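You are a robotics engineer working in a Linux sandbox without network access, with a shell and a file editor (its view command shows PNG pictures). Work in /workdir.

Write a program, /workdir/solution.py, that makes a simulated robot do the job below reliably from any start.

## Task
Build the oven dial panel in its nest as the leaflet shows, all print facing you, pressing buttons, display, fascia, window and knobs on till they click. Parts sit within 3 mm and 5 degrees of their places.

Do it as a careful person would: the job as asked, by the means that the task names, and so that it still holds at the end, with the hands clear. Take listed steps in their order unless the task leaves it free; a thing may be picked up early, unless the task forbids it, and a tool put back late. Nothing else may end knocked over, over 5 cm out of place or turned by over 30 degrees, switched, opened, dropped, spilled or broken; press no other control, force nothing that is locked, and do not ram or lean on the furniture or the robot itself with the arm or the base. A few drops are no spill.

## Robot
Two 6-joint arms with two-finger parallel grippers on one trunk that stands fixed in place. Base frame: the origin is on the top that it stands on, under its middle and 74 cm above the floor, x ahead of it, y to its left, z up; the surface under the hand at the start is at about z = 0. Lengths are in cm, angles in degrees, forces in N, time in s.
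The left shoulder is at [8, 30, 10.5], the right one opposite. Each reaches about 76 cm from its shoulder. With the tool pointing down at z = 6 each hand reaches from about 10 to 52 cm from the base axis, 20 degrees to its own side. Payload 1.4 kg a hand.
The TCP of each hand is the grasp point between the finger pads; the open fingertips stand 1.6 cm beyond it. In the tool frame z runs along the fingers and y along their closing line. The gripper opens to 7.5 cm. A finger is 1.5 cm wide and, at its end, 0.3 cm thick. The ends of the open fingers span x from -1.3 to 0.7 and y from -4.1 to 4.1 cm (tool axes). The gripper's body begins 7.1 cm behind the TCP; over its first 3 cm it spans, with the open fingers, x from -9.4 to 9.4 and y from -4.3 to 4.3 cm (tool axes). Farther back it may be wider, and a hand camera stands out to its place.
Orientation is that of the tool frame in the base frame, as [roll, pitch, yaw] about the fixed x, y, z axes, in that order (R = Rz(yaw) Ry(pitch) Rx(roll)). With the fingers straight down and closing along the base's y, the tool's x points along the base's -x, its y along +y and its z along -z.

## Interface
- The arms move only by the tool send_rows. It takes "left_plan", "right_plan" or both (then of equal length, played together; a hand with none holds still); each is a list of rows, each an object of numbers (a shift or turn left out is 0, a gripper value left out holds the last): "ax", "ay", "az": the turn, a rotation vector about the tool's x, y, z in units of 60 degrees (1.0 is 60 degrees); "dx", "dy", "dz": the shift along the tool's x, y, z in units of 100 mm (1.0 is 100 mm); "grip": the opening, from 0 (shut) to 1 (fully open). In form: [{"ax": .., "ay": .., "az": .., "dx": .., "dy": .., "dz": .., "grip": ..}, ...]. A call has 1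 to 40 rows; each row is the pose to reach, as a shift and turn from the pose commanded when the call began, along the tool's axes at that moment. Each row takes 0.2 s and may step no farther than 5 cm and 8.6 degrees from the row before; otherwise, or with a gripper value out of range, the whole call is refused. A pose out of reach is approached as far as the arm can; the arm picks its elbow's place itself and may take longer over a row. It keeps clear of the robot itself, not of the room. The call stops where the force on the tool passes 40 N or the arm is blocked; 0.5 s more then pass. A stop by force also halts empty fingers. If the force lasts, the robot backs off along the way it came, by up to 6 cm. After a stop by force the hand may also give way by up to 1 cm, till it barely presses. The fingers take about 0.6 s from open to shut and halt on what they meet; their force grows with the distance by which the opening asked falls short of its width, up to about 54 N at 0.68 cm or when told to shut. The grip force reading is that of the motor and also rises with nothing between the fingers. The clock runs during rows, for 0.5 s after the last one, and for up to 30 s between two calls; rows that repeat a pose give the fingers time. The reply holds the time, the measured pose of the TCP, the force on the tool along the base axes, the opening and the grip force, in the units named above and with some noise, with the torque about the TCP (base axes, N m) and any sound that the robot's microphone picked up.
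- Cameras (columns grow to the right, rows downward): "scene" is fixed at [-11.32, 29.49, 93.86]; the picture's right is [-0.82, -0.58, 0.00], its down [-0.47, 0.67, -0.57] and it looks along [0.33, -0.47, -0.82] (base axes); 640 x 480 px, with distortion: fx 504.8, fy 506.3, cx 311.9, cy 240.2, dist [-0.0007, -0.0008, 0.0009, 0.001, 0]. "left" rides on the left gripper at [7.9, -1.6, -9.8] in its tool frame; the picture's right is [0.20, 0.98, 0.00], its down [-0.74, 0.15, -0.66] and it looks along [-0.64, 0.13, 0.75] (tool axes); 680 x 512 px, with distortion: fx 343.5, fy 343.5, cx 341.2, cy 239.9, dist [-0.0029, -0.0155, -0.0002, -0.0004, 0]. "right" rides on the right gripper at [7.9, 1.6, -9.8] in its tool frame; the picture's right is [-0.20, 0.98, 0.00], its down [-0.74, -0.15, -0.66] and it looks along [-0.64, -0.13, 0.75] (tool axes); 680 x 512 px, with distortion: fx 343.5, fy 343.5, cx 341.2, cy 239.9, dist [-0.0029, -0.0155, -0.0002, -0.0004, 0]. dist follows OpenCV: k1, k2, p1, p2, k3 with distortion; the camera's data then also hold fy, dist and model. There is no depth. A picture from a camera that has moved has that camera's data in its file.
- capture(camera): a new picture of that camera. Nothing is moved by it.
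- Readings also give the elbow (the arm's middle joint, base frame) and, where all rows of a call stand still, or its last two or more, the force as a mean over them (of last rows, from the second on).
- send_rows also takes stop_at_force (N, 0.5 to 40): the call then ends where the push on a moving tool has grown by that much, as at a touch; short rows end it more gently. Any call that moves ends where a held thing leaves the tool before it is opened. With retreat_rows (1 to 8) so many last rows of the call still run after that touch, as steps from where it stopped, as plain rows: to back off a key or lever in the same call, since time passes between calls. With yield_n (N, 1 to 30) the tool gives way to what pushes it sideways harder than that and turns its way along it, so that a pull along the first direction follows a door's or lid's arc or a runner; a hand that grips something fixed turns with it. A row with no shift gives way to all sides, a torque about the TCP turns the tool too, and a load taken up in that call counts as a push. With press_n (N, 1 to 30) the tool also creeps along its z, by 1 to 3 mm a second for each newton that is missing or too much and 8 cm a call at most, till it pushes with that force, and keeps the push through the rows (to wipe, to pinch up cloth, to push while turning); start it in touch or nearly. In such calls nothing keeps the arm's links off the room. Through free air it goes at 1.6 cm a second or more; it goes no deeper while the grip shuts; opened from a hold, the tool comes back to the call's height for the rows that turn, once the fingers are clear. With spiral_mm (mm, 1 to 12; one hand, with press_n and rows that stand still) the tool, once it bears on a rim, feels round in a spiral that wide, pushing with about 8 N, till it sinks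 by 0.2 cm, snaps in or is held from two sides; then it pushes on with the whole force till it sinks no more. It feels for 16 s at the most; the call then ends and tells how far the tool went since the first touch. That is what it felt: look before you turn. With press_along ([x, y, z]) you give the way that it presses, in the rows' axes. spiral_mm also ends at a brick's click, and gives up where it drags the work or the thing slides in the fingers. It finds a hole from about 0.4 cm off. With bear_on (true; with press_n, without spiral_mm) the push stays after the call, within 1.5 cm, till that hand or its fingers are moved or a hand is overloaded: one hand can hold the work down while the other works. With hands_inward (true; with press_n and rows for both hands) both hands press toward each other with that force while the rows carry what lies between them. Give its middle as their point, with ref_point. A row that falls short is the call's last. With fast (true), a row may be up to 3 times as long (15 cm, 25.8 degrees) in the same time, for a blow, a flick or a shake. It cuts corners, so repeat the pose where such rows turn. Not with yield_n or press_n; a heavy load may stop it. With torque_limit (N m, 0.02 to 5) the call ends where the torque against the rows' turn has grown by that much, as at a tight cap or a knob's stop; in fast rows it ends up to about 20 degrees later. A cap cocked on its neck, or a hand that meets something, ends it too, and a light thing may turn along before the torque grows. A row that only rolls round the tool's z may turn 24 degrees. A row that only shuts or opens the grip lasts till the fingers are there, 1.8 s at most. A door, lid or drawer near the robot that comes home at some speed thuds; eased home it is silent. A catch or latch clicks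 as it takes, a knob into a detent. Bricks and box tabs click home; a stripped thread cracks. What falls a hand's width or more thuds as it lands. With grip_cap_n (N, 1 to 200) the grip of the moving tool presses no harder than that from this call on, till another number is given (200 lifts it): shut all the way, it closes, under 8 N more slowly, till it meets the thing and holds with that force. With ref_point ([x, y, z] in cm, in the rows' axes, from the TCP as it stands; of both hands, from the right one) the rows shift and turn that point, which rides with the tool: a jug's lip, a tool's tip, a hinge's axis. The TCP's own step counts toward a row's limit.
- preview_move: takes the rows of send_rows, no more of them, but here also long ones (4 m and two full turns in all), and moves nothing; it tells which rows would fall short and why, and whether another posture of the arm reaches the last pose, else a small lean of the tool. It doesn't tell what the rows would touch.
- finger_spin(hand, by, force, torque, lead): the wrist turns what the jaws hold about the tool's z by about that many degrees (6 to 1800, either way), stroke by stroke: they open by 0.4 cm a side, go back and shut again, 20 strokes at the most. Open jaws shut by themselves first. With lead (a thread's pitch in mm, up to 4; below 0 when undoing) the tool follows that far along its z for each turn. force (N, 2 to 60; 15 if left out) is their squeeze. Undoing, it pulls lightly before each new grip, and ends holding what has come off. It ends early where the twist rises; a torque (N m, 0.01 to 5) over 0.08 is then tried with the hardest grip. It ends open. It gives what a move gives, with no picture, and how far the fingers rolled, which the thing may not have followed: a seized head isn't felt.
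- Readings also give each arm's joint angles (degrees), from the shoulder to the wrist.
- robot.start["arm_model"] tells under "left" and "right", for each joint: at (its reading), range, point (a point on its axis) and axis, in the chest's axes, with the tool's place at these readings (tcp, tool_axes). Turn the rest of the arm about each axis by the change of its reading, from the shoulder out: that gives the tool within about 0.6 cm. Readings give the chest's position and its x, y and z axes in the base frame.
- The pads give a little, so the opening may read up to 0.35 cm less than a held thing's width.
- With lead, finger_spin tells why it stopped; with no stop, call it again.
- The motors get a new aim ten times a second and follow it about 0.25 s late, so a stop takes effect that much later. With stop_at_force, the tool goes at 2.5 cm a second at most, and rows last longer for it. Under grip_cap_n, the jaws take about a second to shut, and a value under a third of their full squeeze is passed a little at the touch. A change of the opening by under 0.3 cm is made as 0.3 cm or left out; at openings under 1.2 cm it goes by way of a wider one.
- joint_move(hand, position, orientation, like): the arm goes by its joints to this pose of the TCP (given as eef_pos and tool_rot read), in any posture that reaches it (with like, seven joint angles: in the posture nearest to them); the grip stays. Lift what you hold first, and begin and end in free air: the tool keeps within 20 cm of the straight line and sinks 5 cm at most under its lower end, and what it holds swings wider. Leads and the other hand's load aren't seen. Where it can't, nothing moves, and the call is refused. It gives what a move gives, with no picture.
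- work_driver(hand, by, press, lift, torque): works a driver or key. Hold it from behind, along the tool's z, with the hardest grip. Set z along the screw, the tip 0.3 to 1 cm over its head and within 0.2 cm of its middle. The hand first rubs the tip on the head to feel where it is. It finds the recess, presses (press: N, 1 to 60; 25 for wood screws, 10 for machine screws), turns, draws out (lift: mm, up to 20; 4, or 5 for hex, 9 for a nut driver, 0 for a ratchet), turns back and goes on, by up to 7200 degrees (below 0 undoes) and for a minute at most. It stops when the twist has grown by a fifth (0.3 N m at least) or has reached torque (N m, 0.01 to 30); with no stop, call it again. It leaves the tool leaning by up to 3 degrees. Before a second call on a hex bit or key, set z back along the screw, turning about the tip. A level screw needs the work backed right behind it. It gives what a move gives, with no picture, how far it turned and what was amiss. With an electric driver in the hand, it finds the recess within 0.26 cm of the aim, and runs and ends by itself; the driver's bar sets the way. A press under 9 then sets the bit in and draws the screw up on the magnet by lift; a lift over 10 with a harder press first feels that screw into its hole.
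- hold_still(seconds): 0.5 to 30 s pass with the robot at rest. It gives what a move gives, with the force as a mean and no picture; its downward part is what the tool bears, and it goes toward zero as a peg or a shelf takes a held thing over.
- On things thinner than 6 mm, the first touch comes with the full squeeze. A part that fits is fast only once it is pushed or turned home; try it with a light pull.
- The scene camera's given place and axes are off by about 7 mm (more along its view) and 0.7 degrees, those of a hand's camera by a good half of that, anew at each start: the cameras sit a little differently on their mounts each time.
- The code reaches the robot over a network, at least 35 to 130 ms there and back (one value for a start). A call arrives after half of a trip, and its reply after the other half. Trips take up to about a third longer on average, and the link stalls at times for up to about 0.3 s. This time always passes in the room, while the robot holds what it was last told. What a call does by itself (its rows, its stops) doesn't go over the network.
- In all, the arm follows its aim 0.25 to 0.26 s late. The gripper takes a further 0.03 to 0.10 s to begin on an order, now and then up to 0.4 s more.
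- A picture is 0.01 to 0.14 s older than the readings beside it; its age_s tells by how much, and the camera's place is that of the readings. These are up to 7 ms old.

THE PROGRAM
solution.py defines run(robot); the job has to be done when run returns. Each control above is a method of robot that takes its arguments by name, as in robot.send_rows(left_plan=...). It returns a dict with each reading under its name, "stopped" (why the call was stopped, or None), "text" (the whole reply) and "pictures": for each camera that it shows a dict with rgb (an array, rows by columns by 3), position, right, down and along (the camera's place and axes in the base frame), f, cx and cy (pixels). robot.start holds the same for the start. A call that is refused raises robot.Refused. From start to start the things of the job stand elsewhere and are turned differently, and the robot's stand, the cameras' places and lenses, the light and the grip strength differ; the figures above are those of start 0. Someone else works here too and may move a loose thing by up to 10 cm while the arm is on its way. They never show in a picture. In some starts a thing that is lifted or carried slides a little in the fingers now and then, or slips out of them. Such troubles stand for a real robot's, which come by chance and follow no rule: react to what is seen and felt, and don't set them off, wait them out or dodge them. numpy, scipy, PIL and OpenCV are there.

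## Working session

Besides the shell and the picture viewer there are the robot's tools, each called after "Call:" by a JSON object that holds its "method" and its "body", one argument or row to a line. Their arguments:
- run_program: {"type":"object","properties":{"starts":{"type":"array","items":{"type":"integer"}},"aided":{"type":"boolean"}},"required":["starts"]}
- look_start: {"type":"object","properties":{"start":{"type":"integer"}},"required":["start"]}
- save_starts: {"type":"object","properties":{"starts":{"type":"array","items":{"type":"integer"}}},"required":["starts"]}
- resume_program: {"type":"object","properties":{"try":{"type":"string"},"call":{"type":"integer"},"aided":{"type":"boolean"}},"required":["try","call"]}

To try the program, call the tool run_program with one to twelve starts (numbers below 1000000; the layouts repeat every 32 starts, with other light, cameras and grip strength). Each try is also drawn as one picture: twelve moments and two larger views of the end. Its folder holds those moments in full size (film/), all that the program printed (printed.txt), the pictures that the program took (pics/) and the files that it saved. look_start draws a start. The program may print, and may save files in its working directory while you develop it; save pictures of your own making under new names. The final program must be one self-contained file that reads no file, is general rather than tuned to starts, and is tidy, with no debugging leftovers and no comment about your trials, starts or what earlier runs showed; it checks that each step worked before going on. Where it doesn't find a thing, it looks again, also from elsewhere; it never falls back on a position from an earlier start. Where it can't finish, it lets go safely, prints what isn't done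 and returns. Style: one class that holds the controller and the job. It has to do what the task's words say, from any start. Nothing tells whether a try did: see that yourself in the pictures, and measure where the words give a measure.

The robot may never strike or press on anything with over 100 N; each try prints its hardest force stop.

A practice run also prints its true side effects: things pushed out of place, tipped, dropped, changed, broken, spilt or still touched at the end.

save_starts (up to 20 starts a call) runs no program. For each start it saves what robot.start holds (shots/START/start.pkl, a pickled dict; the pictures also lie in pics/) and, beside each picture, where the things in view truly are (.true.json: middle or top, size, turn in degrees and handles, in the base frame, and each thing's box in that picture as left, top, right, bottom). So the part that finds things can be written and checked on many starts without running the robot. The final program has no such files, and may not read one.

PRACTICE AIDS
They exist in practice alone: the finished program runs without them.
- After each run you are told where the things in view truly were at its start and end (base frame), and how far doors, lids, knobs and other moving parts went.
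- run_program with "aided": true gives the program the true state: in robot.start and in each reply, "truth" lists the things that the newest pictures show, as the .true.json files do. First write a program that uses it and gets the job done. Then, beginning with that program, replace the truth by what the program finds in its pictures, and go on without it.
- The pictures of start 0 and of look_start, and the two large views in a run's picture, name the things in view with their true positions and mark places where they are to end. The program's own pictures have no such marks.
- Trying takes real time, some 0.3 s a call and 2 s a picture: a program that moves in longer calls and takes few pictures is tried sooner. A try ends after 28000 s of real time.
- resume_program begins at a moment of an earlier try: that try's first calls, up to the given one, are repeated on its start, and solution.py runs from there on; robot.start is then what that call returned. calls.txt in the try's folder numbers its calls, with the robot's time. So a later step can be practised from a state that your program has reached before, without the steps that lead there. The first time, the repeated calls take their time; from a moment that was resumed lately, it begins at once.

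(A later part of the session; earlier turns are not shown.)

Call:
{"method": "run_program", "body": {
  "starts": [154,155,156,157,158,159,160,161,162,164,165,181]
}}

```text
start 154: the program ran to its end; ended at 1234 s after 609 calls; force stops 0; side effects: none; picture: runs/038_start154/film.png
truly, at the start (base frame, cm): grey back plate middle [17.4, 18.5, 1.4], turned 93.0 degrees; dial board middle [41.0, 24.4, 2.5], turned -21.0 degrees; brass spacer middle [28.0, -37.5, 1.3], turned -99.0 degrees; brass spacer middle [27.4, -41.3, 1.3], turned -99.0 degrees; brass spacer middle [26.8, -45.0, 1.3], turned -99.0 degrees; brass spacer middle [26.2, -48.8, 1.3], turned -99.0 degrees; red button middle [21.0, -48.6, 1.3], turned -99.0 degrees; orange button middle [22.9, -36.7, 1.3], turned -99.0 degrees; yellow button middle [19.8, -56.5, 1.3], turned -99.0 degrees; white button middle [21.6, -44.6, 1.3], turned -99.0 degrees; blue button middle [20.4, -52.5, 1.3], turned -99.0 degrees; green button middle [22.3, -40.7, 1.3], turned -99.0 degrees; silver-topped knob middle [25.6, -52.8, 1.3], turned -99.0 degrees; silver-topped knob middle [24.9, -57.5, 1.3], turned -99.0 degrees; digit display middle [31.0, -2.1, 1.6], turned -137.0 degrees; black fascia middle [52.1, -51.1, 1.7], turned -165.0 degrees
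truly, at the end (base frame, cm): grey back plate middle [28.4, -15.5, 2.2], turned -90.0 degrees; blue button middle [28.5, -21.4, 4.4], turned -128.0 degrees; silver-topped knob middle [28.4, -4.9, 5.9], turned -54.0 degrees; silver-topped knob middle [28.5, -26.1, 5.9], turned -40.0 degrees; black fascia middle [28.4, -15.5, 3.3], turned -90.0 degrees; display window middle [28.4, -15.5, 5.2], turned -90.0 degrees; panel parts tray middle [23.9, -47.0, 0.6], turned -99.0 degrees; leaflet middle [50.3, -20.2, 13.3], turned -90.0 degrees; pink parts rack middle [30.0, 77.5, 0.8], turned -90.0 degrees; board rest middle [38.6, 14.5, 0.7], turned -89.0 degrees

start 155: the program ran to its end; ended at 1281 s after 703 calls; force stops 0; side effects: none; picture: runs/038_start155/film.png
truly, at the start (base frame, cm): grey back plate middle [23.0, 45.1, 1.4], turned -66.0 degrees; dial board middle [26.0, 17.0, 2.5], turned -18.0 degrees; brass spacer middle [25.9, -9.7, 1.3], turned -89.0 degrees; brass spacer middle [25.9, -13.5, 1.3], turned -89.0 degrees; brass spacer middle [25.9, -17.3, 1.3], turned -89.0 degrees; brass spacer middle [26.0, -21.1, 1.3], turned -89.0 degrees; red button middle [20.8, -21.8, 1.3], turned -89.0 degrees; orange button middle [20.7, -9.8, 1.3], turned -89.0 degrees; yellow button middle [20.9, -29.8, 1.3], turned -89.0 degrees; white button middle [20.7, -17.8, 1.3], turned -89.0 degrees; blue button middle [20.8, -25.8, 1.3], turned -89.0 degrees; green button middle [20.7, -13.8, 1.3], turned -89.0 degrees; silver-topped knob middle [26.0, -25.2, 1.3], turned -89.0 degrees; silver-topped knob middle [26.1, -29.9, 1.3], turned -89.0 degrees; digit display middle [44.0, 59.1, 0.8], turned -119.0 degrees; black fascia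 middle [40.3, -19.7, 1.7], turned -67.0 degrees
truly, at the end (base frame, cm): grey back plate middle [28.5, 14.5, 2.2], turned -90.0 degrees; dial board middle [28.5, 14.5, 4.6], turned -90.0 degrees; red button middle [28.5, 22.2, 4.4], turned -136.0 degrees; orange button middle [28.5, 20.4, 4.4], turned -103.0 degrees; yellow button middle [28.5, 18.6, 4.4], turned -14.0 degrees; white button middle [28.4, 10.4, 4.4], turned -120.0 degrees; blue button middle [28.4, 8.6, 4.4], turned -106.0 degrees; silver-topped knob middle [28.5, 25.1, 5.9], turned 31.0 degrees; digit display middle [28.5, 14.5, 3.9], turned -91.0 degrees; black fascia middle [28.5, 14.5, 3.3], turned -90.0 degrees; display window middle [28.5, 14.5, 5.2], turned -90.0 degrees; board rest middle [39.4, 47.1, 0.7], turned -91.0 degrees; panel parts tray middle [23.4, -19.8, 0.6], turned -89.0 degrees

start 156: the program ran to its end; ended at 1072 s after 580 calls; force stops 0; side effects: none; picture: runs/038_start156/film.png
truly, at the start (base frame, cm): grey back plate middle [19.6, 10.5, 1.4], turned -73.0 degrees; dial board middle [42.3, 16.9, 1.9], turned -171.0 degrees; brass spacer middle [14.2, -42.5, 1.3], turned -61.0 degrees; brass spacer middle [16.0, -45.9, 1.3], turned -61.0 degrees; brass spacer middle [17.8, -49.2, 1.3], turned -61.0 degrees; brass spacer middle [19.7, -52.5, 1.3], turned -61.0 degrees; red button middle [15.4, -55.5, 1.3], turned -61.0 degrees; orange button middle [9.6, -45.0, 1.3], turned -61.0 degrees; yellow button middle [19.3, -62.5, 1.3], turned -61.0 degrees; white button middle [13.5, -52.0, 1.3], turned -61.0 degrees; blue button middle [17.4, -59.0, 1.3], turned -61.0 degrees; green button middle [11.6, -48.5, 1.3], turned -61.0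 degrees; silver-topped knob middle [21.7, -56.1, 1.3], turned -61.0 degrees; silver-topped knob middle [23.9, -60.2, 1.3], turned -61.0 degrees; digit display middle [22.0, -12.1, 0.6], turned -67.0 degrees; black fascia middle [45.3, -66.9, 1.7], turned -89.0 degrees
truly, at the end (base frame, cm): grey back plate middle [28.5, -25.5, 2.2], turned -90.0 degrees; dial board middle [28.5, -25.5, 4.6], turned -90.0 degrees; red button middle [28.5, -17.8, 4.4], turned -1.0 degrees; orange button middle [28.5, -19.6, 4.4], turned 59.0 degrees; silver-topped knob middle [28.5, -14.9, 5.9], turned -1.0 degrees; black fascia middle [28.5, -25.5, 3.3], turned -90.0 degrees; display window middle [28.5, -25.5, 5.2], turned -90.0 degrees; panel parts tray middle [16.7, -52.5, 0.6], turned -61.0 degrees; pink parts rack middle [30.0, 67.5, 0.8], turned -90.0 degrees

start 157: the program ran to its end; ended at 1169 s after 611 calls; force stops 0; side effects: none; picture: runs/038_start157/film.png
truly, at the start (base frame, cm): grey back plate middle [22.5, 7.1, 1.4], turned -76.0 degrees; dial board middle [22.0, -20.2, 2.3], turned 124.0 degrees; brass spacer middle [27.0, -52.7, 1.3], turned -118.0 degrees; brass spacer middle [25.2, -56.1, 1.3], turned -118.0 degrees; brass spacer middle [23.4, -59.4, 1.3], turned -118.0 degrees; brass spacer middle [21.6, -62.8, 1.3], turned -118.0 degrees; red button middle [16.8, -60.9, 1.3], turned -118.0 degrees; orange button middle [22.4, -50.3, 1.3], turned -118.0 degrees; yellow button middle [13.0, -67.9, 1.3], turned -118.0 degrees; white button middle [18.6, -57.3, 1.3], turned -118.0 degrees; blue button middle [14.9, -64.4, 1.3], turned -118.0 degrees; green button middle [20.5, -53.8, 1.3], turned -118.0 degrees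; silver-topped knob middle [19.7, -66.4, 1.3], turned -118.0 degrees; silver-topped knob middle [17.5, -70.5, 1.3], turned -118.0 degrees; digit display middle [33.1, 2.5, 1.3], turned -62.0 degrees; black fascia middle [53.1, -60.3, 1.7], turned 53.0 degrees
truly, at the end (base frame, cm): grey back plate middle [28.5, -25.5, 2.2], turned -90.0 degrees; dial board middle [28.4, -25.5, 4.6], turned -90.0 degrees; brass spacer middle [27.0, -15.4, 2.0], turned -71.0 degrees; brass spacer middle [29.8, -35.5, 2.0], turned -63.0 degrees; brass spacer middle [29.9, -15.4, 2.0], turned -67.0 degrees; brass spacer middle [27.0, -35.4, 2.0], turned -45.0 degrees; red button middle [28.4, -17.8, 4.4], turned -44.0 degrees; orange button middle [28.4, -19.6, 4.4], turned 31.0 degrees; yellow button middle [28.4, -21.4, 4.4], turned -134.0 degrees; white button middle [28.4, -29.6, 4.4], turned -58.0 degrees; blue button middle [28.4, -31.4, 4.4], turned -132.0 degrees; green button middle [28.4, -33.2, 4.4], turned -148.0 degrees; silver-topped knob middle [28.4, -36.1, 5.9], turned -43.0 degrees; silver-topped knob middle [28.4, -14.9, 5.9], turned -44.0 degrees; digit display middle [28.4, -25.5, 3.8], turned -90.0 degrees; black fascia middle [28.4, -25.5, 3.3], turned -90.0 degrees

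start 158: the program ran to its end; ended at 1311 s after 662 calls; force stops 0; side effects: none; picture: runs/038_start158/film.png
truly, at the start (base frame, cm): grey back plate middle [10.3, 57.0, 1.4], turned -58.0 degrees; dial board middle [38.1, 58.6, 3.1], turned -96.0 degrees; brass spacer middle [24.0, -0.2, 1.3], turned -95.0 degrees; brass spacer middle [23.7, -4.0, 1.3], turned -95.0 degrees; brass spacer middle [23.3, -7.8, 1.3], turned -95.0 degrees; brass spacer middle [23.0, -11.6, 1.3], turned -95.0 degrees; red button middle [17.8, -11.7, 1.3], turned -95.0 degrees; orange button middle [18.8, 0.2, 1.3], turned -95.0 degrees; yellow button middle [17.1, -19.7, 1.3], turned -95.0 degrees; white button middle [18.1, -7.7, 1.3], turned -95.0 degrees; blue button middle [17.4, -15.7, 1.3], turned -95.0 degrees; green button middle [18.5, -3.7, 1.3], turned -95.0 degrees; silver-topped knob middle [22.6, -15.7, 1.3], turned -95.0 degrees; silver-topped knob middle [22.2, -20.3, 1.3], turned -95.0 degrees; digit display middle [35.0, 31.5, 0.6], turned 115.0 degrees; black fascia middle [45.8, -10.3, 1.7], turned 20.0 degrees
truly, at the end (base frame, cm): grey back plate middle [28.5, 24.5, 2.2], turned -90.0 degrees; dial board middle [28.4, 24.5, 4.6], turned -90.0 degrees; red button middle [28.4, 32.2, 4.4], turned -50.0 degrees; orange button middle [28.4, 30.4, 4.4], turned -125.0 degrees; yellow button middle [28.4, 28.6, 4.4], turned 146.0 degrees; white button middle [28.4, 20.4, 4.4], turned -20.0 degrees; blue button middle [28.4, 18.6, 4.4], turned 158.0 degrees; green button middle [28.4, 16.8, 4.4], turned -109.0 degrees; silver-topped knob middle [28.4, 35.1, 5.9], turned -126.0 degrees; silver-topped knob middle [28.4,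 13.9, 5.9], turned -140.0 degrees; digit display middle [28.4, 24.5, 3.8], turned -90.0 degrees; black fascia middle [28.5, 24.5, 3.3], turned -90.0 degrees; display window middle [28.5, 24.5, 5.2], turned -90.0 degrees; board rest middle [41.1, 58.3, 0.7], turned -96.0 degrees; panel parts tray middle [20.5, -10.0, 0.6], turned -95.0 degrees; leaflet middle [56.5, 22.8, 13.3], turned -87.0 degrees

start 159: the program ran to its end; ended at 943 s after 525 calls; force stops 0; side effects: none; picture: runs/038_start159/film.png
truly, at the start (base frame, cm): grey back plate middle [22.6, 7.3, 1.4], turned -101.0 degrees; dial board middle [35.2, 6.8, 3.1], turned -90.0 degrees; brass spacer middle [25.2, -47.1, 1.3], turned -77.0 degrees; brass spacer middle [26.1, -50.8, 1.3], turned -77.0 degrees; brass spacer middle [26.9, -54.5, 1.3], turned -77.0 degrees; brass spacer middle [27.8, -58.2, 1.3], turned -77.0 degrees; red button middle [22.9, -59.9, 1.3], turned -77.0 degrees; orange button middle [20.1, -48.3, 1.3], turned -77.0 degrees; yellow button middle [24.7, -67.7, 1.3], turned -77.0 degrees; white button middle [22.0, -56.0, 1.3], turned -77.0 degrees; blue button middle [23.8, -63.8, 1.3], turned -77.0 degrees; green button middle [21.1, -52.2, 1.3], turned -77.0 degrees; silver-topped knob middle [28.8, -62.1, 1.3], turned -77.0 degrees; silver-topped knob middle [29.8, -66.7, 1.3], turned -77.0 degrees; digit display middle [45.2, 15.6, 0.8], turned -22.0 degrees; black fascia middle [40.8, -56.6, 1.7], turned -86.0 degrees
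truly, at the end (base frame, cm): grey back plate middle [28.4, -25.5, 2.2], turned -90.0 degrees; dial board middle [28.4, -25.6, 4.6], turned -90.0 degrees; brass spacer middle [29.8, -15.6, 2.0], turned -25.0 degrees; brass spacer middle [27.0, -35.6, 2.0], turned -25.0 degrees; red button middle [28.4, -17.9, 4.4], turned -16.0 degrees; orange button middle [28.4, -19.7, 4.4], turned 74.0 degrees; white button middle [28.4, -29.7, 4.4], turned -15.0 degrees; blue button middle [28.4, -31.5, 4.4], turned -105.0 degrees; green button middle [28.4, -33.3, 4.4], turned -106.0 degrees; silver-topped knob middle [28.4, -36.2, 5.9], turned -16.0 degrees; silver-topped knob middle [28.4, -15.0, 5.9], turned -16.0 degrees; digit display middle [28.4, -25.6, 3.8], turned -90.0 degrees; black fascia middle [28.4, -25.5, 3.3], turned -90.0 degrees; display window middle [28.4, -25.5, 5.2], turned -90.0 degrees; panel parts tray middle [25.0, -57.4, 0.6], turned -77.0 degrees; pink parts rack middle [30.0, 67.5, 0.8], turned -90.0 degrees

start 160: the program ran to its end; ended at 1668 s after 389 calls; force stops 0; side effects: none; picture: runs/038_start160/film.png
truly, at the start (base frame, cm): grey back plate middle [15.0, 2.4, 1.4], turned -73.0 degrees; dial board middle [38.5, 13.9, 3.1], turned -93.0 degrees; brass spacer middle [23.8, -42.8, 1.3], turned -82.0 degrees; brass spacer middle [24.4, -46.6, 1.3], turned -82.0 degrees; brass spacer middle [25.0, -50.4, 1.3], turned -82.0 degrees; brass spacer middle [25.5, -54.1, 1.3], turned -82.0 degrees; red button middle [20.4, -55.5, 1.3], turned -82.0 degrees; orange button middle [18.7, -43.6, 1.3], turned -82.0 degrees; yellow button middle [21.6, -63.4, 1.3], turned -82.0 degrees; white button middle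 [19.9, -51.5, 1.3], turned -82.0 degrees; blue button middle [21.0, -59.4, 1.3], turned -82.0 degrees; green button middle [19.3, -47.6, 1.3], turned -82.0 degrees; silver-topped knob middle [26.1, -58.2, 1.3], turned -82.0 degrees; silver-topped knob middle [26.8, -62.8, 1.3], turned -82.0 degrees; digit display middle [58.4, 9.6, 0.6], turned -84.0 degrees; black fascia middle [40.1, -50.0, 1.7], turned 96.0 degrees
truly, at the end (base frame, cm): grey back plate middle [9.0, 4.7, 1.4], turned -83.0 degrees; dial board middle [38.5, 13.9, 3.1], turned -93.0 degrees; brass spacer middle [23.8, -42.8, 1.3], turned -82.0 degrees; brass spacer middle [24.4, -46.6, 1.3], turned -82.0 degrees; brass spacer middle [25.0, -50.4, 1.3], turned -82.0 degrees; brass spacer middle [25.5, -54.1, 1.3], turned -82.0 degrees; red button middle [20.4, -55.5, 1.3], turned -82.0 degrees; orange button middle [18.7, -43.6, 1.3], turned -82.0 degrees; yellow button middle [21.6, -63.4, 1.3], turned -82.0 degrees; white button middle [19.9, -51.5, 1.3], turned -82.0 degrees; blue button middle [21.0, -59.4, 1.3], turned -82.0 degrees; green button middle [19.3, -47.6, 1.3], turned -82.0 degrees; silver-topped knob middle [26.1, -58.2, 1.3], turned -82.0 degrees; silver-topped knob middle [26.8, -62.8, 1.3], turned -82.0 degrees; digit display middle [58.4, 9.6, 0.6], turned -84.0 degrees; black fascia middle [40.1, -50.0, 1.7], turned 96.0 degrees
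Not fitted: plate, spacer, spacer, spacer, spacer, board, red, orange, yellow, white, blue, green, display, fascia, window, knob, knob (the arm met something: left hand out of reach, approached as far as the arm can).

start 161: the program ran to its end; ended at 1408 s after 757 calls; force stops 0; side effects: none; picture: runs/038_start161/film.png
truly, at the start (base frame, cm): grey back plate middle [16.5, 51.6, 1.4], turned -151.0 degrees; dial board middle [34.8, 61.1, 3.1], turned -89.0 degrees; brass spacer middle [26.1, 0.9, 1.3], turned -70.0 degrees; brass spacer middle [27.4, -2.6, 1.3], turned -70.0 degrees; brass spacer middle [28.8, -6.2, 1.3], turned -70.0 degrees; brass spacer middle [30.1, -9.7, 1.3], turned -70.0 degrees; red button middle [25.4, -12.1, 1.3], turned -70.0 degrees; orange button middle [21.2, -0.9, 1.3], turned -70.0 degrees; yellow button middle [28.2, -19.6, 1.3], turned -70.0 degrees; white button middle [24.0, -8.4, 1.3], turned -70.0 degrees; blue button middle [26.8, -15.9, 1.3], turned -70.0 degrees; green button middle [22.6, -4.6, 1.3], turned -70.0 degrees; silver-topped knob middle [31.5, -13.6, 1.3], turned -70.0 degrees; silver-topped knob middle [33.2, -18.0, 1.3], turned -70.0 degrees; black fascia middle [47.7, -13.1, 1.7], turned 85.0 degrees; display window middle [43.4, 55.0, 1.4], turned -85.0 degrees
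truly, at the end (base frame, cm): grey back plate middle [28.5, 24.5, 2.2], turned -90.0 degrees; dial board middle [28.5, 24.6, 4.6], turned -90.0 degrees; red button middle [28.5, 32.3, 4.4], turned -83.0 degrees; orange button middle [28.5, 30.5, 4.4], turned -102.0 degrees; yellow button middle [28.5, 28.7, 4.4], turned -83.0 degrees; white button middle [28.5, 20.5, 4.4], turned -10.0 degrees; blue button middle [28.5, 18.7, 4.4], turned 154.0 degrees; green button middle [28.5, 16.9, 4.4], turned -103.0 degrees; silver-topped knob middle [28.6, 35.2, 5.9], turned -8.0 degrees; silver-topped knob middle [28.5, 14.0, 5.9], turned -9.0 degrees; digit display middle [28.5, 24.6, 3.8], turned -90.0 degrees; black fascia middle [28.5, 24.5, 3.3], turned -90.0 degrees; display window middle [28.5, 24.5, 5.2], turned -90.0 degrees; board rest middle [39.3, 59.2, 0.7], turned -85.0 degrees; panel parts tray middle [27.2, -9.3, 0.6], turned -70.0 degrees; leaflet middle [60.1, 25.1, 13.3], turned -88.0 degrees

start 162: the program ran to its end; ended at 1226 s after 643 calls; force stops 0; side effects: none; picture: runs/038_start162/film.png
truly, at the start (base frame, cm): grey back plate middle [16.6, 50.6, 1.4], turned 136.0 degrees; dial board middle [43.0, 68.0, 1.9], turned 169.0 degrees; brass spacer middle [22.8, 1.0, 1.3], turned -69.0 degrees; brass spacer middle [24.1, -2.5, 1.3], turned -69.0 degrees; brass spacer middle [25.5, -6.1, 1.3], turned -69.0 degrees; brass spacer middle [26.8, -9.6, 1.3], turned -69.0 degrees; red button middle [22.2, -12.0, 1.3], turned -69.0 degrees; orange button middle [17.9, -0.8, 1.3], turned -69.0 degrees; yellow button middle [25.1, -19.5, 1.3], turned -69.0 degrees; white button middle [20.8, -8.3, 1.3], turned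 -69.0 degrees; blue button middle [23.6, -15.8, 1.3], turned -69.0 degrees; green button middle [19.3, -4.6, 1.3], turned -69.0 degrees; silver-topped knob middle [28.3, -13.4, 1.3], turned -69.0 degrees; silver-topped knob middle [30.0, -17.8, 1.3], turned -69.0 degrees; black fascia middle [50.9, -15.4, 1.7], turned -66.0 degrees; display window middle [40.0, 50.2, 1.4], turned -91.0 degrees
truly, at the end (base frame, cm): grey back plate middle [28.5, 24.5, 2.2], turned -90.0 degrees; dial board middle [28.4, 24.5, 4.6], turned -90.0 degrees; red button middle [28.4, 32.2, 4.4], turned 66.0 degrees; orange button middle [28.4, 30.4, 4.4], turned -84.0 degrees; yellow button middle [28.4, 28.6, 4.4], turned -82.0 degrees; white button middle [28.4, 20.4, 4.4], turned 8.0 degrees; blue button middle [28.4, 18.6, 4.4], turned 20.0 degrees; green button middle [28.4, 16.8, 4.4], turned -85.0 degrees; silver-topped knob middle [28.4, 35.1, 5.9], turned -114.0 degrees; silver-topped knob middle [28.4, 13.9, 5.9], turned 21.0 degrees; digit display middle [28.4, 24.5, 3.8], turned -90.0 degrees; black fascia middle [28.5, 24.5, 3.3], turned -90.0 degrees; display window middle [28.5, 24.5, 5.2], turned -89.0 degrees; board rest middle [36.3, 54.8, 0.7], turned -91.0 degrees; leaflet middle [55.3, 29.4, 13.3], turned -88.0 degrees; panel parts tray middle [23.9, -9.2, 0.6], turned -69.0 degrees

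start 164: the program ran to its end; ended at 1341 s after 689 calls; force stops 0; side effects: none; picture: runs/038_start164/film.png
truly, at the start (base frame, cm): grey back plate middle [17.9, 48.2, 1.4], turned -110.0 degrees; dial board middle [35.2, 45.4, 3.1], turned -88.0 degrees; brass spacer middle [24.3, -8.0, 1.3], turned -83.0 degrees; brass spacer middle [24.8, -11.8, 1.3], turned -83.0 degrees; orange button middle [19.1, -8.7, 1.3], turned -83.0 degrees; yellow button middle [21.7, -28.5, 1.3], turned -83.0 degrees; green button middle [19.7, -12.6, 1.3], turned -83.0 degrees; silver-topped knob middle [26.3, -23.4, 1.3], turned -83.0 degrees; silver-topped knob middle [26.9, -28.0, 1.3], turned -83.0 degrees; digit display middle [45.2, 55.6, 0.8], turned 170.0 degrees; black fascia middle [38.7, -14.5, 1.7], turned -90.0 degrees; display window middle [42.1, 41.1, 1.4], turned -88.0 degrees; board rest middle [38.2, 45.5, 0.7], turned -88.0 degrees; panel parts tray middle [23.0, -18.2, 0.6], turned -83.0 degrees; leaflet middle [59.2, 6.9, 13.3], turned -98.0 degrees
truly, at the end (base frame, cm): grey back plate middle [28.5, 14.5, 2.2], turned -90.0 degrees; dial board middle [28.4, 14.5, 4.6], turned -90.0 degrees; red button middle [28.4, 22.2, 4.4], turned -127.0 degrees; orange button middle [28.4, 20.4, 4.4], turned -96.0 degrees; yellow button middle [28.4, 18.6, 4.4], turned -8.0 degrees; white button middle [28.4, 10.4, 4.4], turned -112.0 degrees; blue button middle [28.4, 8.6, 4.4], turned 83.0 degrees; silver-topped knob middle [28.4, 25.1, 5.9], turned 37.0 degrees; digit display middle [28.4, 14.5, 3.8], turned -90.0 degrees; black fascia middle [28.5, 14.5, 3.3], turned -90.0 degrees; display window middle [28.5, 14.5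, 5.2], turned -90.0 degrees; board rest middle [38.2, 45.5, 0.7], turned -88.0 degrees; panel parts tray middle [23.0, -18.2, 0.6], turned -83.0 degrees

start 165: the program ran to its end; ended at 2111 s after 553 calls; force stops 0; side effects: none; picture: runs/038_start165/film.png
truly, at the start (base frame, cm): grey back plate middle [21.2, 12.9, 1.4], turned 63.0 degrees; dial board middle [46.9, 24.9, 1.9], turned -65.0 degrees; brass spacer middle [30.6, -41.4, 1.3], turned -89.0 degrees; brass spacer middle [30.7, -45.2, 1.3], turned -89.0 degrees; brass spacer middle [30.8, -49.0, 1.3], turned -89.0 degrees; brass spacer middle [30.9, -52.8, 1.3], turned -89.0 degrees; red button middle [25.7, -53.6, 1.3], turned -89.0 degrees; orange button middle [25.4, -41.6, 1.3], turned -89.0 degrees; yellow button middle [25.9, -61.6, 1.3], turned -89.0 degrees; white button middle [25.6, -49.6, 1.3], turned -89.0 degrees; blue button middle [25.8, -57.6, 1.3], turned -89.0 degrees; green button middle [25.5, -45.6, 1.3], turned -89.0 degrees; silver-topped knob middle [31.0, -56.9, 1.3], turned -89.0 degrees; silver-topped knob middle [31.1, -61.6, 1.3], turned -89.0 degrees; digit display middle [40.8, -19.5, 0.6], turned 69.0 degrees; black fascia middle [41.6, -47.3, 1.7], turned -87.0 degrees
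truly, at the end (base frame, cm): grey back plate middle [28.5, -20.5, 2.2], turned -90.0 degrees; dial board middle [46.9, 24.9, 1.9], turned -65.0 degrees; brass spacer middle [27.1, -10.5, 2.0], turned -67.0 degrees; brass spacer middle [27.1, -30.5, 2.0], turned -42.0 degrees; brass spacer middle [29.9, -10.4, 2.0], turned -43.0 degrees; brass spacer middle [29.9, -30.5, 2.0], turned -42.0 degrees; red button middle [25.7, -53.6, 1.3], turned -89.0 degrees; orange button middle [25.4, -41.6, 1.3], turned -89.0 degrees; yellow button middle [25.9, -61.6, 1.3], turned -89.0 degrees; white button middle [25.6, -49.6, 1.3], turned -89.0 degrees; blue button middle [25.8, -57.6, 1.3], turned -89.0 degrees; green button middle [25.5, -45.6, 1.3], turned -89.0 degrees; silver-topped knob middle [31.0, -56.9, 1.3], turned -89.0 degrees; silver-topped knob middle [31.1, -61.6, 1.3], turned -89.0 degrees; digit display middle [40.8, -19.5, 0.6], turned 69.0 degrees; black fascia middle [41.6, -47.3, 1.7], turned -87.0 degrees
Not fitted: board, red, orange, yellow, white, blue, green, display, fascia, window, knob, knob (the board wasn't found).

start 181: the program ran to its end; ended at 1110 s after 595 calls; force stops 0; side effects: none; picture: runs/038_start181/film.png
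truly, at the start (base frame, cm): grey back plate middle [14.7, -4.4, 1.4], turned -94.0 degrees; dial board middle [37.2, 4.1, 3.1], turned -96.0 degrees; brass spacer middle [20.3, -48.6, 1.3], turned -85.0 degrees; brass spacer middle [20.6, -52.4, 1.3], turned -85.0 degrees; brass spacer middle [20.9, -56.2, 1.3], turned -85.0 degrees; brass spacer middle [21.2, -60.0, 1.3], turned -85.0 degrees; red button middle [16.1, -61.0, 1.3], turned -85.0 degrees; orange button middle [15.1, -49.0, 1.3], turned -85.0 degrees; yellow button middle [16.8, -69.0, 1.3], turned -85.0 degrees; white button middle [15.7, -57.0, 1.3], turned -85.0 degrees; blue button middle [16.4, -65.0, 1.3], turned -85.0 degrees; green button middle [15.4, -53.0, 1.3], turned -85.0 degrees; silver-topped knob middle [21.6, -64.0, 1.3], turned -85.0 degrees; silver-topped knob middle [22.0, -68.7, 1.3], turned -85.0 degrees; digit display middle [51.0, 17.7, 0.6], turned -54.0 degrees; black fascia middle [35.7, -61.9, 1.7], turned 115.0 degrees
truly, at the end (base frame, cm): grey back plate middle [28.5, -25.5, 2.2], turned -90.0 degrees; dial board middle [28.4, -25.5, 4.6], turned -90.0 degrees; red button middle [28.4, -17.8, 4.4], turned -11.0 degrees; orange button middle [28.4, -19.6, 4.4], turned 65.0 degrees; white button middle [28.4, -29.6, 4.4], turned -11.0 degrees; blue button middle [28.4, -31.4, 4.4], turned -102.0 degrees; green button middle [28.4, -33.2, 4.4], turned -100.0 degrees; silver-topped knob middle [28.4, -36.1, 5.9], turned -24.0 degrees; silver-topped knob middle [28.4, -14.9, 5.9], turned -11.0 degrees; digit display middle [28.4, -25.5, 3.8], turned -89.0 degrees; black fascia middle [28.5, -25.5, 3.3], turned -90.0 degrees; display window middle [28.5, -25.5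, 5.2], turned -90.0 degrees; panel parts tray middle [18.5, -58.8, 0.6], turned -85.0 degrees; pink parts rack middle [30.0, 67.5, 0.8], turned -90.0 degrees; leaflet middle [53.9, -25.8, 13.3], turned -87.0 degrees
```

```bash
cd /workdir; ls runs/038_start160 runs/038_start160/pics | head -20; wc -l runs/038_start160/calls.txt; cut -c1-230 runs/038_start160/calls.txt | sed -n 20,110p
```

```text
runs/038_start160:
calls.txt
film
film.png
pics
printed.txt
solution.py

runs/038_start160/pics:
000_left.json
000_left.png
000_right.json
000_right.png
000_scene.json
000_scene.png
003_left.json
003_left.png
005_left.json
005_left.png
007_left.json
389 runs/038_start160/calls.txt
20 35.7 s capture
21 38.1 s send_rows
22 38.2 s capture
23 44.2 s send_rows
24 46.9 s send_rows
25 82.2 s send_rows
26 82.3 s capture
27 110.2 s send_rows
28 114.0 s send_rows
29 114.0 s capture
30 130.4 s send_rows
31 135.8 s send_rows
32 135.8 s capture
33 138.1 s send_rows
34 138.1 s capture
35 140.3 s send_rows
36 140.4 s capture
37 142.6 s send_rows
38 142.7 s capture
39 144.9 s send_rows
40 144.9 s capture
41 147.1 s send_rows
42 147.2 s capture
43 154.2 s send_rows
44 159.6 s send_rows
45 159.7 s capture
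46 161.9 s send_rows
47 161.9 s capture
48 164.1 s send_rows
49 164.2 s capture
50 166.4 s send_rows
51 166.5 s capture
52 168.7 s send_rows
53 168.7 s capture
54 170.9 s send_rows
55 171.0 s capture
56 178.0 s send_rows
57 205.9 s send_rows
58 206.7 s send_rows
59 206.8 s capture
60 211.2 s send_rows
61 219.9 s send_rows
62 224.3 s send_rows
63 224.4 s capture
64 226.8 s send_rows
65 226.8 s capture
66 229.2 s send_rows
67 229.3 s capture
68 231.7 s send_rows
69 231.8 s capture
70 234.2 s send_rows
71 234.2 s capture
72 240.3 s send_rows
73 242.9 s send_rows
74 247.3 s send_rows
75 247.4 s capture
76 249.8 s send_rows
77 249.8 s capture
78 252.2 s send_rows
79 252.3 s capture
80 254.7 s send_rows
81 254.8 s capture
82 257.2 s send_rows
83 257.2 s capture
84 263.4 s send_rows
85 266.0 s send_rows
86 288.3 s send_rows
87 288.3 s capture
88 296.9 s send_rows
89 304.5 s send_rows
90 304.5 s capture
91 335.4 s send_rows
92 335.4 s capture
93 339.7 s send_rows
94 339.8 s capture
95 368.1 s send_rows
96 371.9 s send_rows
97 371.9 s capture
98 388.2 s send_rows
99 393.6 s send_rows
100 393.6 s capture
101 395.8 s send_rows
102 395.9 s capture
103 398.1 s send_rows
104 398.2 s capture
105 400.4 s send_rows
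106 400.4 s capture
107 402.6 s send_rows
108 402.7 s capture
109 404.9 s send_rows
110 405.0 s capture
```

View /workdir/runs/038_start160/film.png

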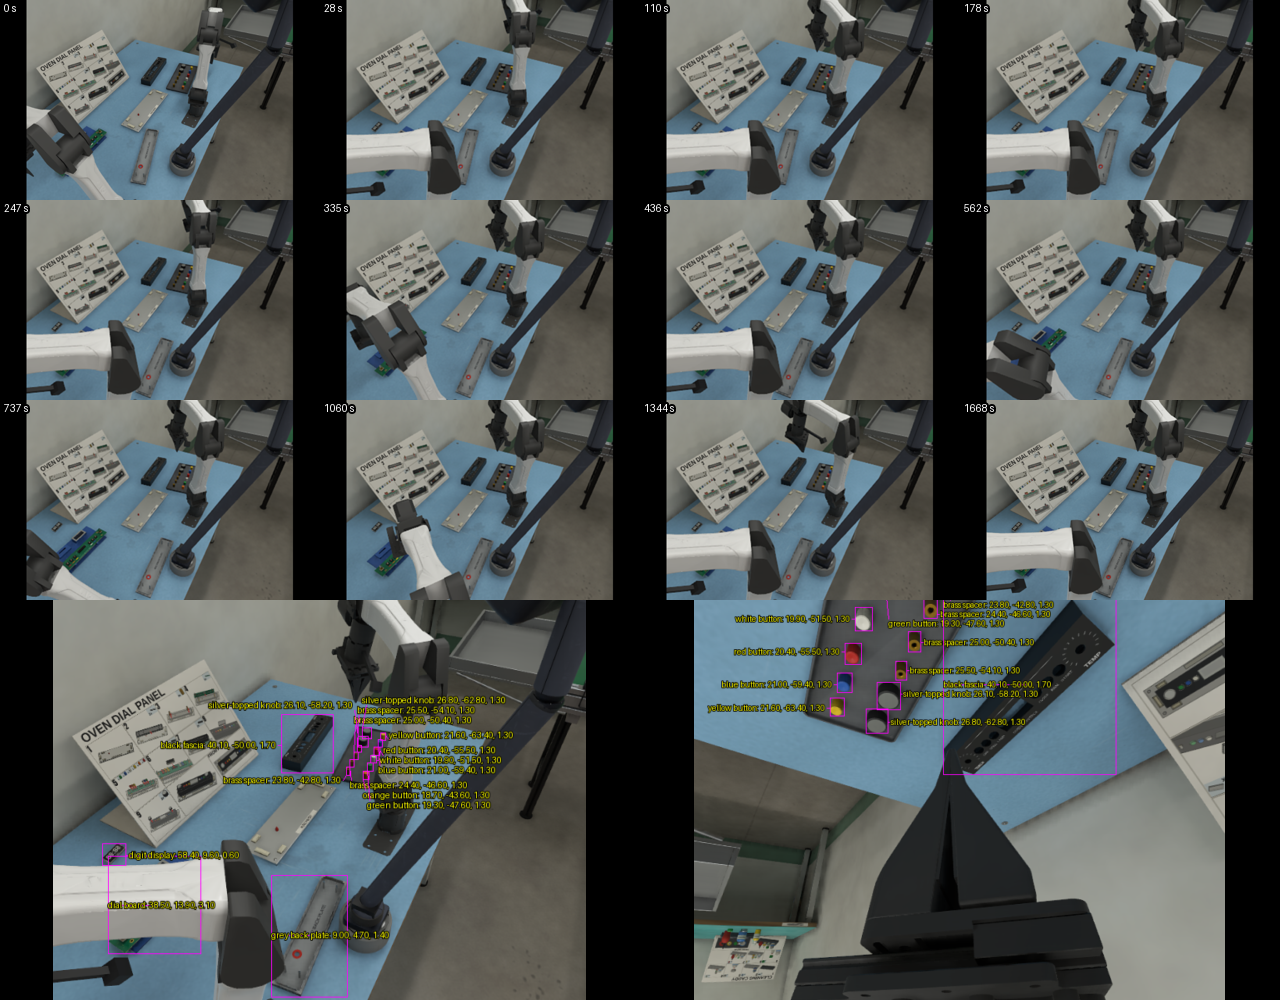

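View /workdir/runs/038_start165/film.png

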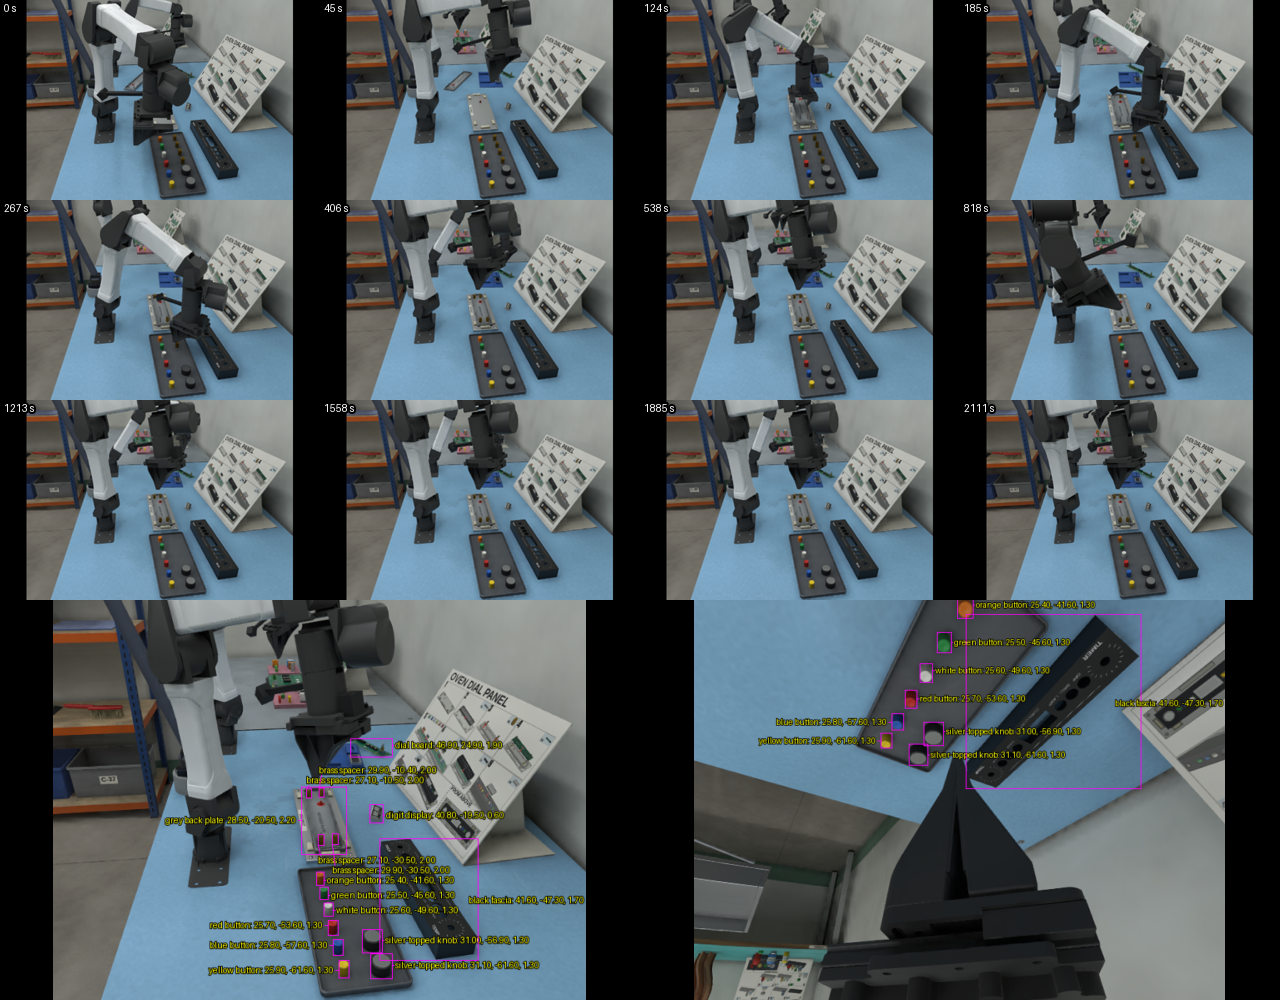

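```bash
cd /workdir && sed -n 46,330p src/g_plan.py
```

```text
    def look_closer(self, point, backs):
        """A picture of a place on the table from one of these distances, or None if no arm gets there."""
        obstacles, points = self.obstacles(), self.hand_points(0.0)
        for arm in sorted(self.arms, key=lambda arm: np.linalg.norm(SHOULDER[arm.hand] - point)):
            azimuth = yaw_of(np.outer(point - SHOULDER[arm.hand], X))
            for lean, roll, back in product((0, 15, 30, 45), (90, -90, 0), backs):
                pose = shift(*point) @ turn(Z, azimuth) @ turn(Y, -lean) @ turn(Z, roll) @ DOWN @ shift(z=-back)
                links = self.links_for(arm, pose)
                if links is not None and self.clearance(arm, links, points, obstacles) > 3:
                    self.travel(arm, links, 0.0)
                    return self.look(arm)
        return None

    def search(self, shots, wary):
        """Searches shots for what is missing, and looks closer where it seems to be and where it was.

        If wary, a thing that lies flat waits till what it may lie on is found.
        """
        for thing in self.things:
            needs = ["nest", *(thing.kind.lies_on if wary and thing.kind.flat else ())]
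            if thing.pose is not None or any(self.named[name].pose is None for name in needs if name != thing.name):
                continue
            if thing.name == "leaflet":
                self.find_leaflet(thing, shots)
                continue
            hints = self.find(thing, shots, wary and thing is not self.nest)
            backs = (16, 11) if thing.kind.length > 10 else (11, 16)
            for point in [*hints[:1], thing.last, *hints[1:3]] if self.named["leaflet"].pose is not None else ():
                shot = thing.pose is None and point is not None and self.look_closer(point, backs)
                if shot:
                    shots.append(shot)
                    self.find(thing, shots if thing.kind.fallen and thing.kind.length > 10 else [shot])

    def survey(self):
        """Finds afresh all that isn't in the panel, looking from more places while something is missing."""
        shots = []
        for sweep in SWEEPS:
            self.clear_hands()
            shots += self.sweep(*sweep)
            if sweep is SWEEPS[0]:
                for thing in self.known(self.named["leaflet"]):
                    if thing.seat is None:
                        thing.last, thing.pose = thing.pose[:3, 3], None
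                for shot in shots if self.nest.pose is not None else ():
                    self.attend(shot)
                    self.measure(shot, self.nest)
            self.search(shots, sweep is not SWEEPS[-1])
            if len(self.known()) == len(self.things):
                return

    # ------------------------------------------------------------ choosing how to take and place a part

    def seat_of(self, step):
        """Where a step's part belongs. The fascia has to fit both the plate and the board's buttons."""
        board = self.nest.pose if self.board.seat is None else self.board.pose @ inverse(self.board.seat)
        share = 1.0 if step.base == "board" else 0.5 if step.name == "fascia" else 0.0
        return self.nest.pose @ to_pose(share * to_twist(inverse(self.nest.pose) @ board)) @ step.seat

    def hover_height(self, thing, step):
        """How far above its seat a part is clear of the panel."""
        top = max(other.seat[2, 3] + other.kind.high for other in self.things if other.seat is not None)
        over = top + 1.0 - step.seat[2, 3] - thing.kind.low if thing.kind.length > 10 else 0
        return max(over, thing.kind.entry + 2.0)

    def hold_cost(self, arm, tool, points, obstacles, lift):
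        """What speaks against a pose of the tool, or None if the arm can't come down to it and draw out again."""
        links, above, out = (self.links_for(arm, shift(*(lift * way)) @ tool) for way in (0 * Z, Z, upward(tool)))
        if links is None or above is None or out is None:
            return None
        room, points = self.elbow_room(arm, tool), self.arm_points(arm, links, points)
        gap = min(distances(points + up * Z, obstacles.solids).min() for up in (0, 1.5, 3))
        gap, lowest = min(gap, self.body_room(tool, obstacles) - 1.0), points[:, 2].min()
        if gap < 0.03 or lowest < -0.25 or room < 0:
            return None
        barred = sum(np.all(abs(q - some) < NEARBY) for q in arm.barred for some in (links, above))
        return (3 * max(0, 0.5 - gap) + 4 * max(0, 0.1 - lowest) + max(0, 55 - links[2]) / 20
                + max(0, links[2] - 130) / 15 + max(0, abs(links[5]) - 100) / 15 + abs(links[5]) / 400
                + (lean_of(tool @ DOWN) / 40) ** 2 + max(0, 2.5 - room) / 2 + 5 * barred)

    def best_turn(self, arm, thing, pose, grip, obstacles, wider=1.5, step=15, lift=3.0):
        """The cheapest of a thing's equal poses at which an arm can hold it so, with its cost, or None."""
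        points = np.vstack([self.hand_points(min(grip.width + more, 7.5)) for more in (0, wider)])
        turns = [turn(Z, yaw) for yaw in range(0, 360, step if thing.kind.round else 360)]
        costs = (self.hold_cost(arm, pose @ turned @ grip.pose, points, obstacles, lift) for turned in turns)
        return cheapest(Record(arm=arm, grip=grip, pose=pose, turn=turned, cost=cost)
                        for turned, cost in zip(turns, costs) if cost is not None)

    def picks(self, thing, pose):
        obstacles = self.obstacles(thing)
        found = (self.best_turn(arm, thing, pose, grip, obstacles)
                 for arm, grip in product(self.arms, thing.kind.grips))
        return sorted(filter(None, found), key=lambda pick: pick.cost + pick.grip.cost)

    def seatings(self, thing, step):
        """The ways to hold a part at its seat, by arm and grip."""
        obstacles, hover = self.obstacles(thing, *self.on_nest()), self.hover_height(thing, step)
        found = (self.best_turn(arm, thing, self.seat_of(step), grip, obstacles, 0.5, 90, hover)
                 for arm, grip in product(self.arms, thing.kind.grips) if grip.seats)
        ways = list(filter(None, found))
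        for way in ways:  # a stretched arm can't make fine moves
            way.cost += max(0, 72 - self.posture(way.arm, way.pose @ way.turn @ way.grip.pose)[2]) / 2
        return ways

    def direct(self, thing, pose, seatings):
        """The cheapest way to take a part from a pose and seat it with the same grip, or None."""
        obstacles, options = self.obstacles(thing), []
        for place in seatings:
            pick = self.best_turn(place.arm, thing, pose, place.grip, obstacles)
            if pick:
                options.append(Record(thing=thing, pick=pick, place=place, seats=True,
                                      cost=pick.cost + place.cost + 2 * place.grip.cost))
        return cheapest(options)

    def free_spots(self, thing, near):
        """Places on the bare table with room round them, those nearest to some points first."""
        kind, (x, y) = thing.kind, self.nest.pose[:2, 3]
        poses = [shift(x + dx, y + dy) @ turn(Z, yaw) for dx in range(-15, 28, 3) for dy in range(-45, 46, 3)
                 for yaw in ([0] if kind.round else range(0, 360, 30))]
        poses.sort(key=lambda pose: sum(np.sum((pose[:2, 3] - at[:2]) ** 2) for at in near))
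        solids, points = self.obstacles(thing).solids, self.outline_points(kind) * [1, 1, 0] + [0, 0, 0.15]
        solids = [planes[abs(planes[:, 2]) < 0.9] for planes in solids]
        return (pose for pose in poses if distances(apply(pose, points), solids).min() > 3.0)

    def onward_cost(self, thing, pose, seatings):
        """What it takes to seat a part that is let go at a pose; if it lies upset there, to take it once more."""
        level, stance = settled(thing.kind, pose)
        if stance is not thing.kind.stances[0]:
            return min((pick.cost + pick.grip.cost + 5 for pick in self.picks(thing, level @ stance)), default=99)
        way = self.direct(thing, level @ stance, seatings)
        return way.cost if way else 99

    def detour(self, thing, picks=None):
        """The cheapest way to set a part down where it can then be taken for its seat, or None."""
        picks = picks or self.picks(thing, thing.pose)
        if not picks:
            return None
        seatings = self.seatings(thing, next(step for step in self.steps if step.name == thing.name))
        near = [SHOULDER[way.arm.hand] + 22 * X for way in (cheapest(seatings), picks[0]) if way]
        obstacles, options = self.obstacles(thing), []
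        tasks = [(pick, stance) for pick in picks[:6] for stance in pick.grip.onto or thing.kind.stances]
        for ground in islice(self.free_spots(thing, near), 2500):
            for pick, stance in tasks:
                place = self.best_turn(pick.arm, thing, ground @ stance, pick.grip, obstacles, 1.0, 30)
                if place:
                    cost = 2 + 4 * thing.moves + pick.cost + pick.grip.cost + place.cost
                    cost += self.onward_cost(thing, ground @ stance, seatings)
                    options.append(Record(thing=thing, pick=pick, place=place, seats=False, cost=cost))
                    break
            if sum(option.cost < 99 for option in options) >= (4 if thing.kind.round else 20):
                break
        return cheapest(options)

    def near(self, thing, margin, above=-1.0):
        """The loose parts whose foot comes within a margin of a thing's outline and is higher than its own."""
        kind, level = thing.kind, shift(*thing.pose[:2, 3]) @ turn(Z, yaw_of(thing.pose))
        foot = apply(thing.pose, box_corners(kind))[:, 2].min()
        solids = moved(bulk(0, 0, kind.length + 2 * margin, kind.width + 2 * margin, foot + above, 20), level).solids
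        return [other for other in self.loose(thing)
                if distances(apply(other.pose, self.outline_points(other.kind)), solids).min() < 0]

    def on_nest(self):
        return self.near(self.nest, 0.8)

    def plan(self, step, parts):
        """What to do next for a step: seat one of these parts, or set it or what is in the way down elsewhere."""
        ways = [self.detour(other) for thing in self.on_nest() or parts if thing.kind.length > 10
                for other in self.near(thing, 0.0, 0.5)]
        if not any(ways):
            ways = [self.detour(thing) for thing in self.on_nest()]
        if not any(ways):
            ways = [self.direct(thing, thing.pose, self.seatings(thing, step)) for thing in parts]
            if not any(way and way.cost < 4 for way in ways):
                ways += [self.detour(thing) for thing in parts]
        if not any(ways):
            ways = [self.detour(other) for other in self.near(parts[0], 3.0)]
        return cheapest(ways)
```

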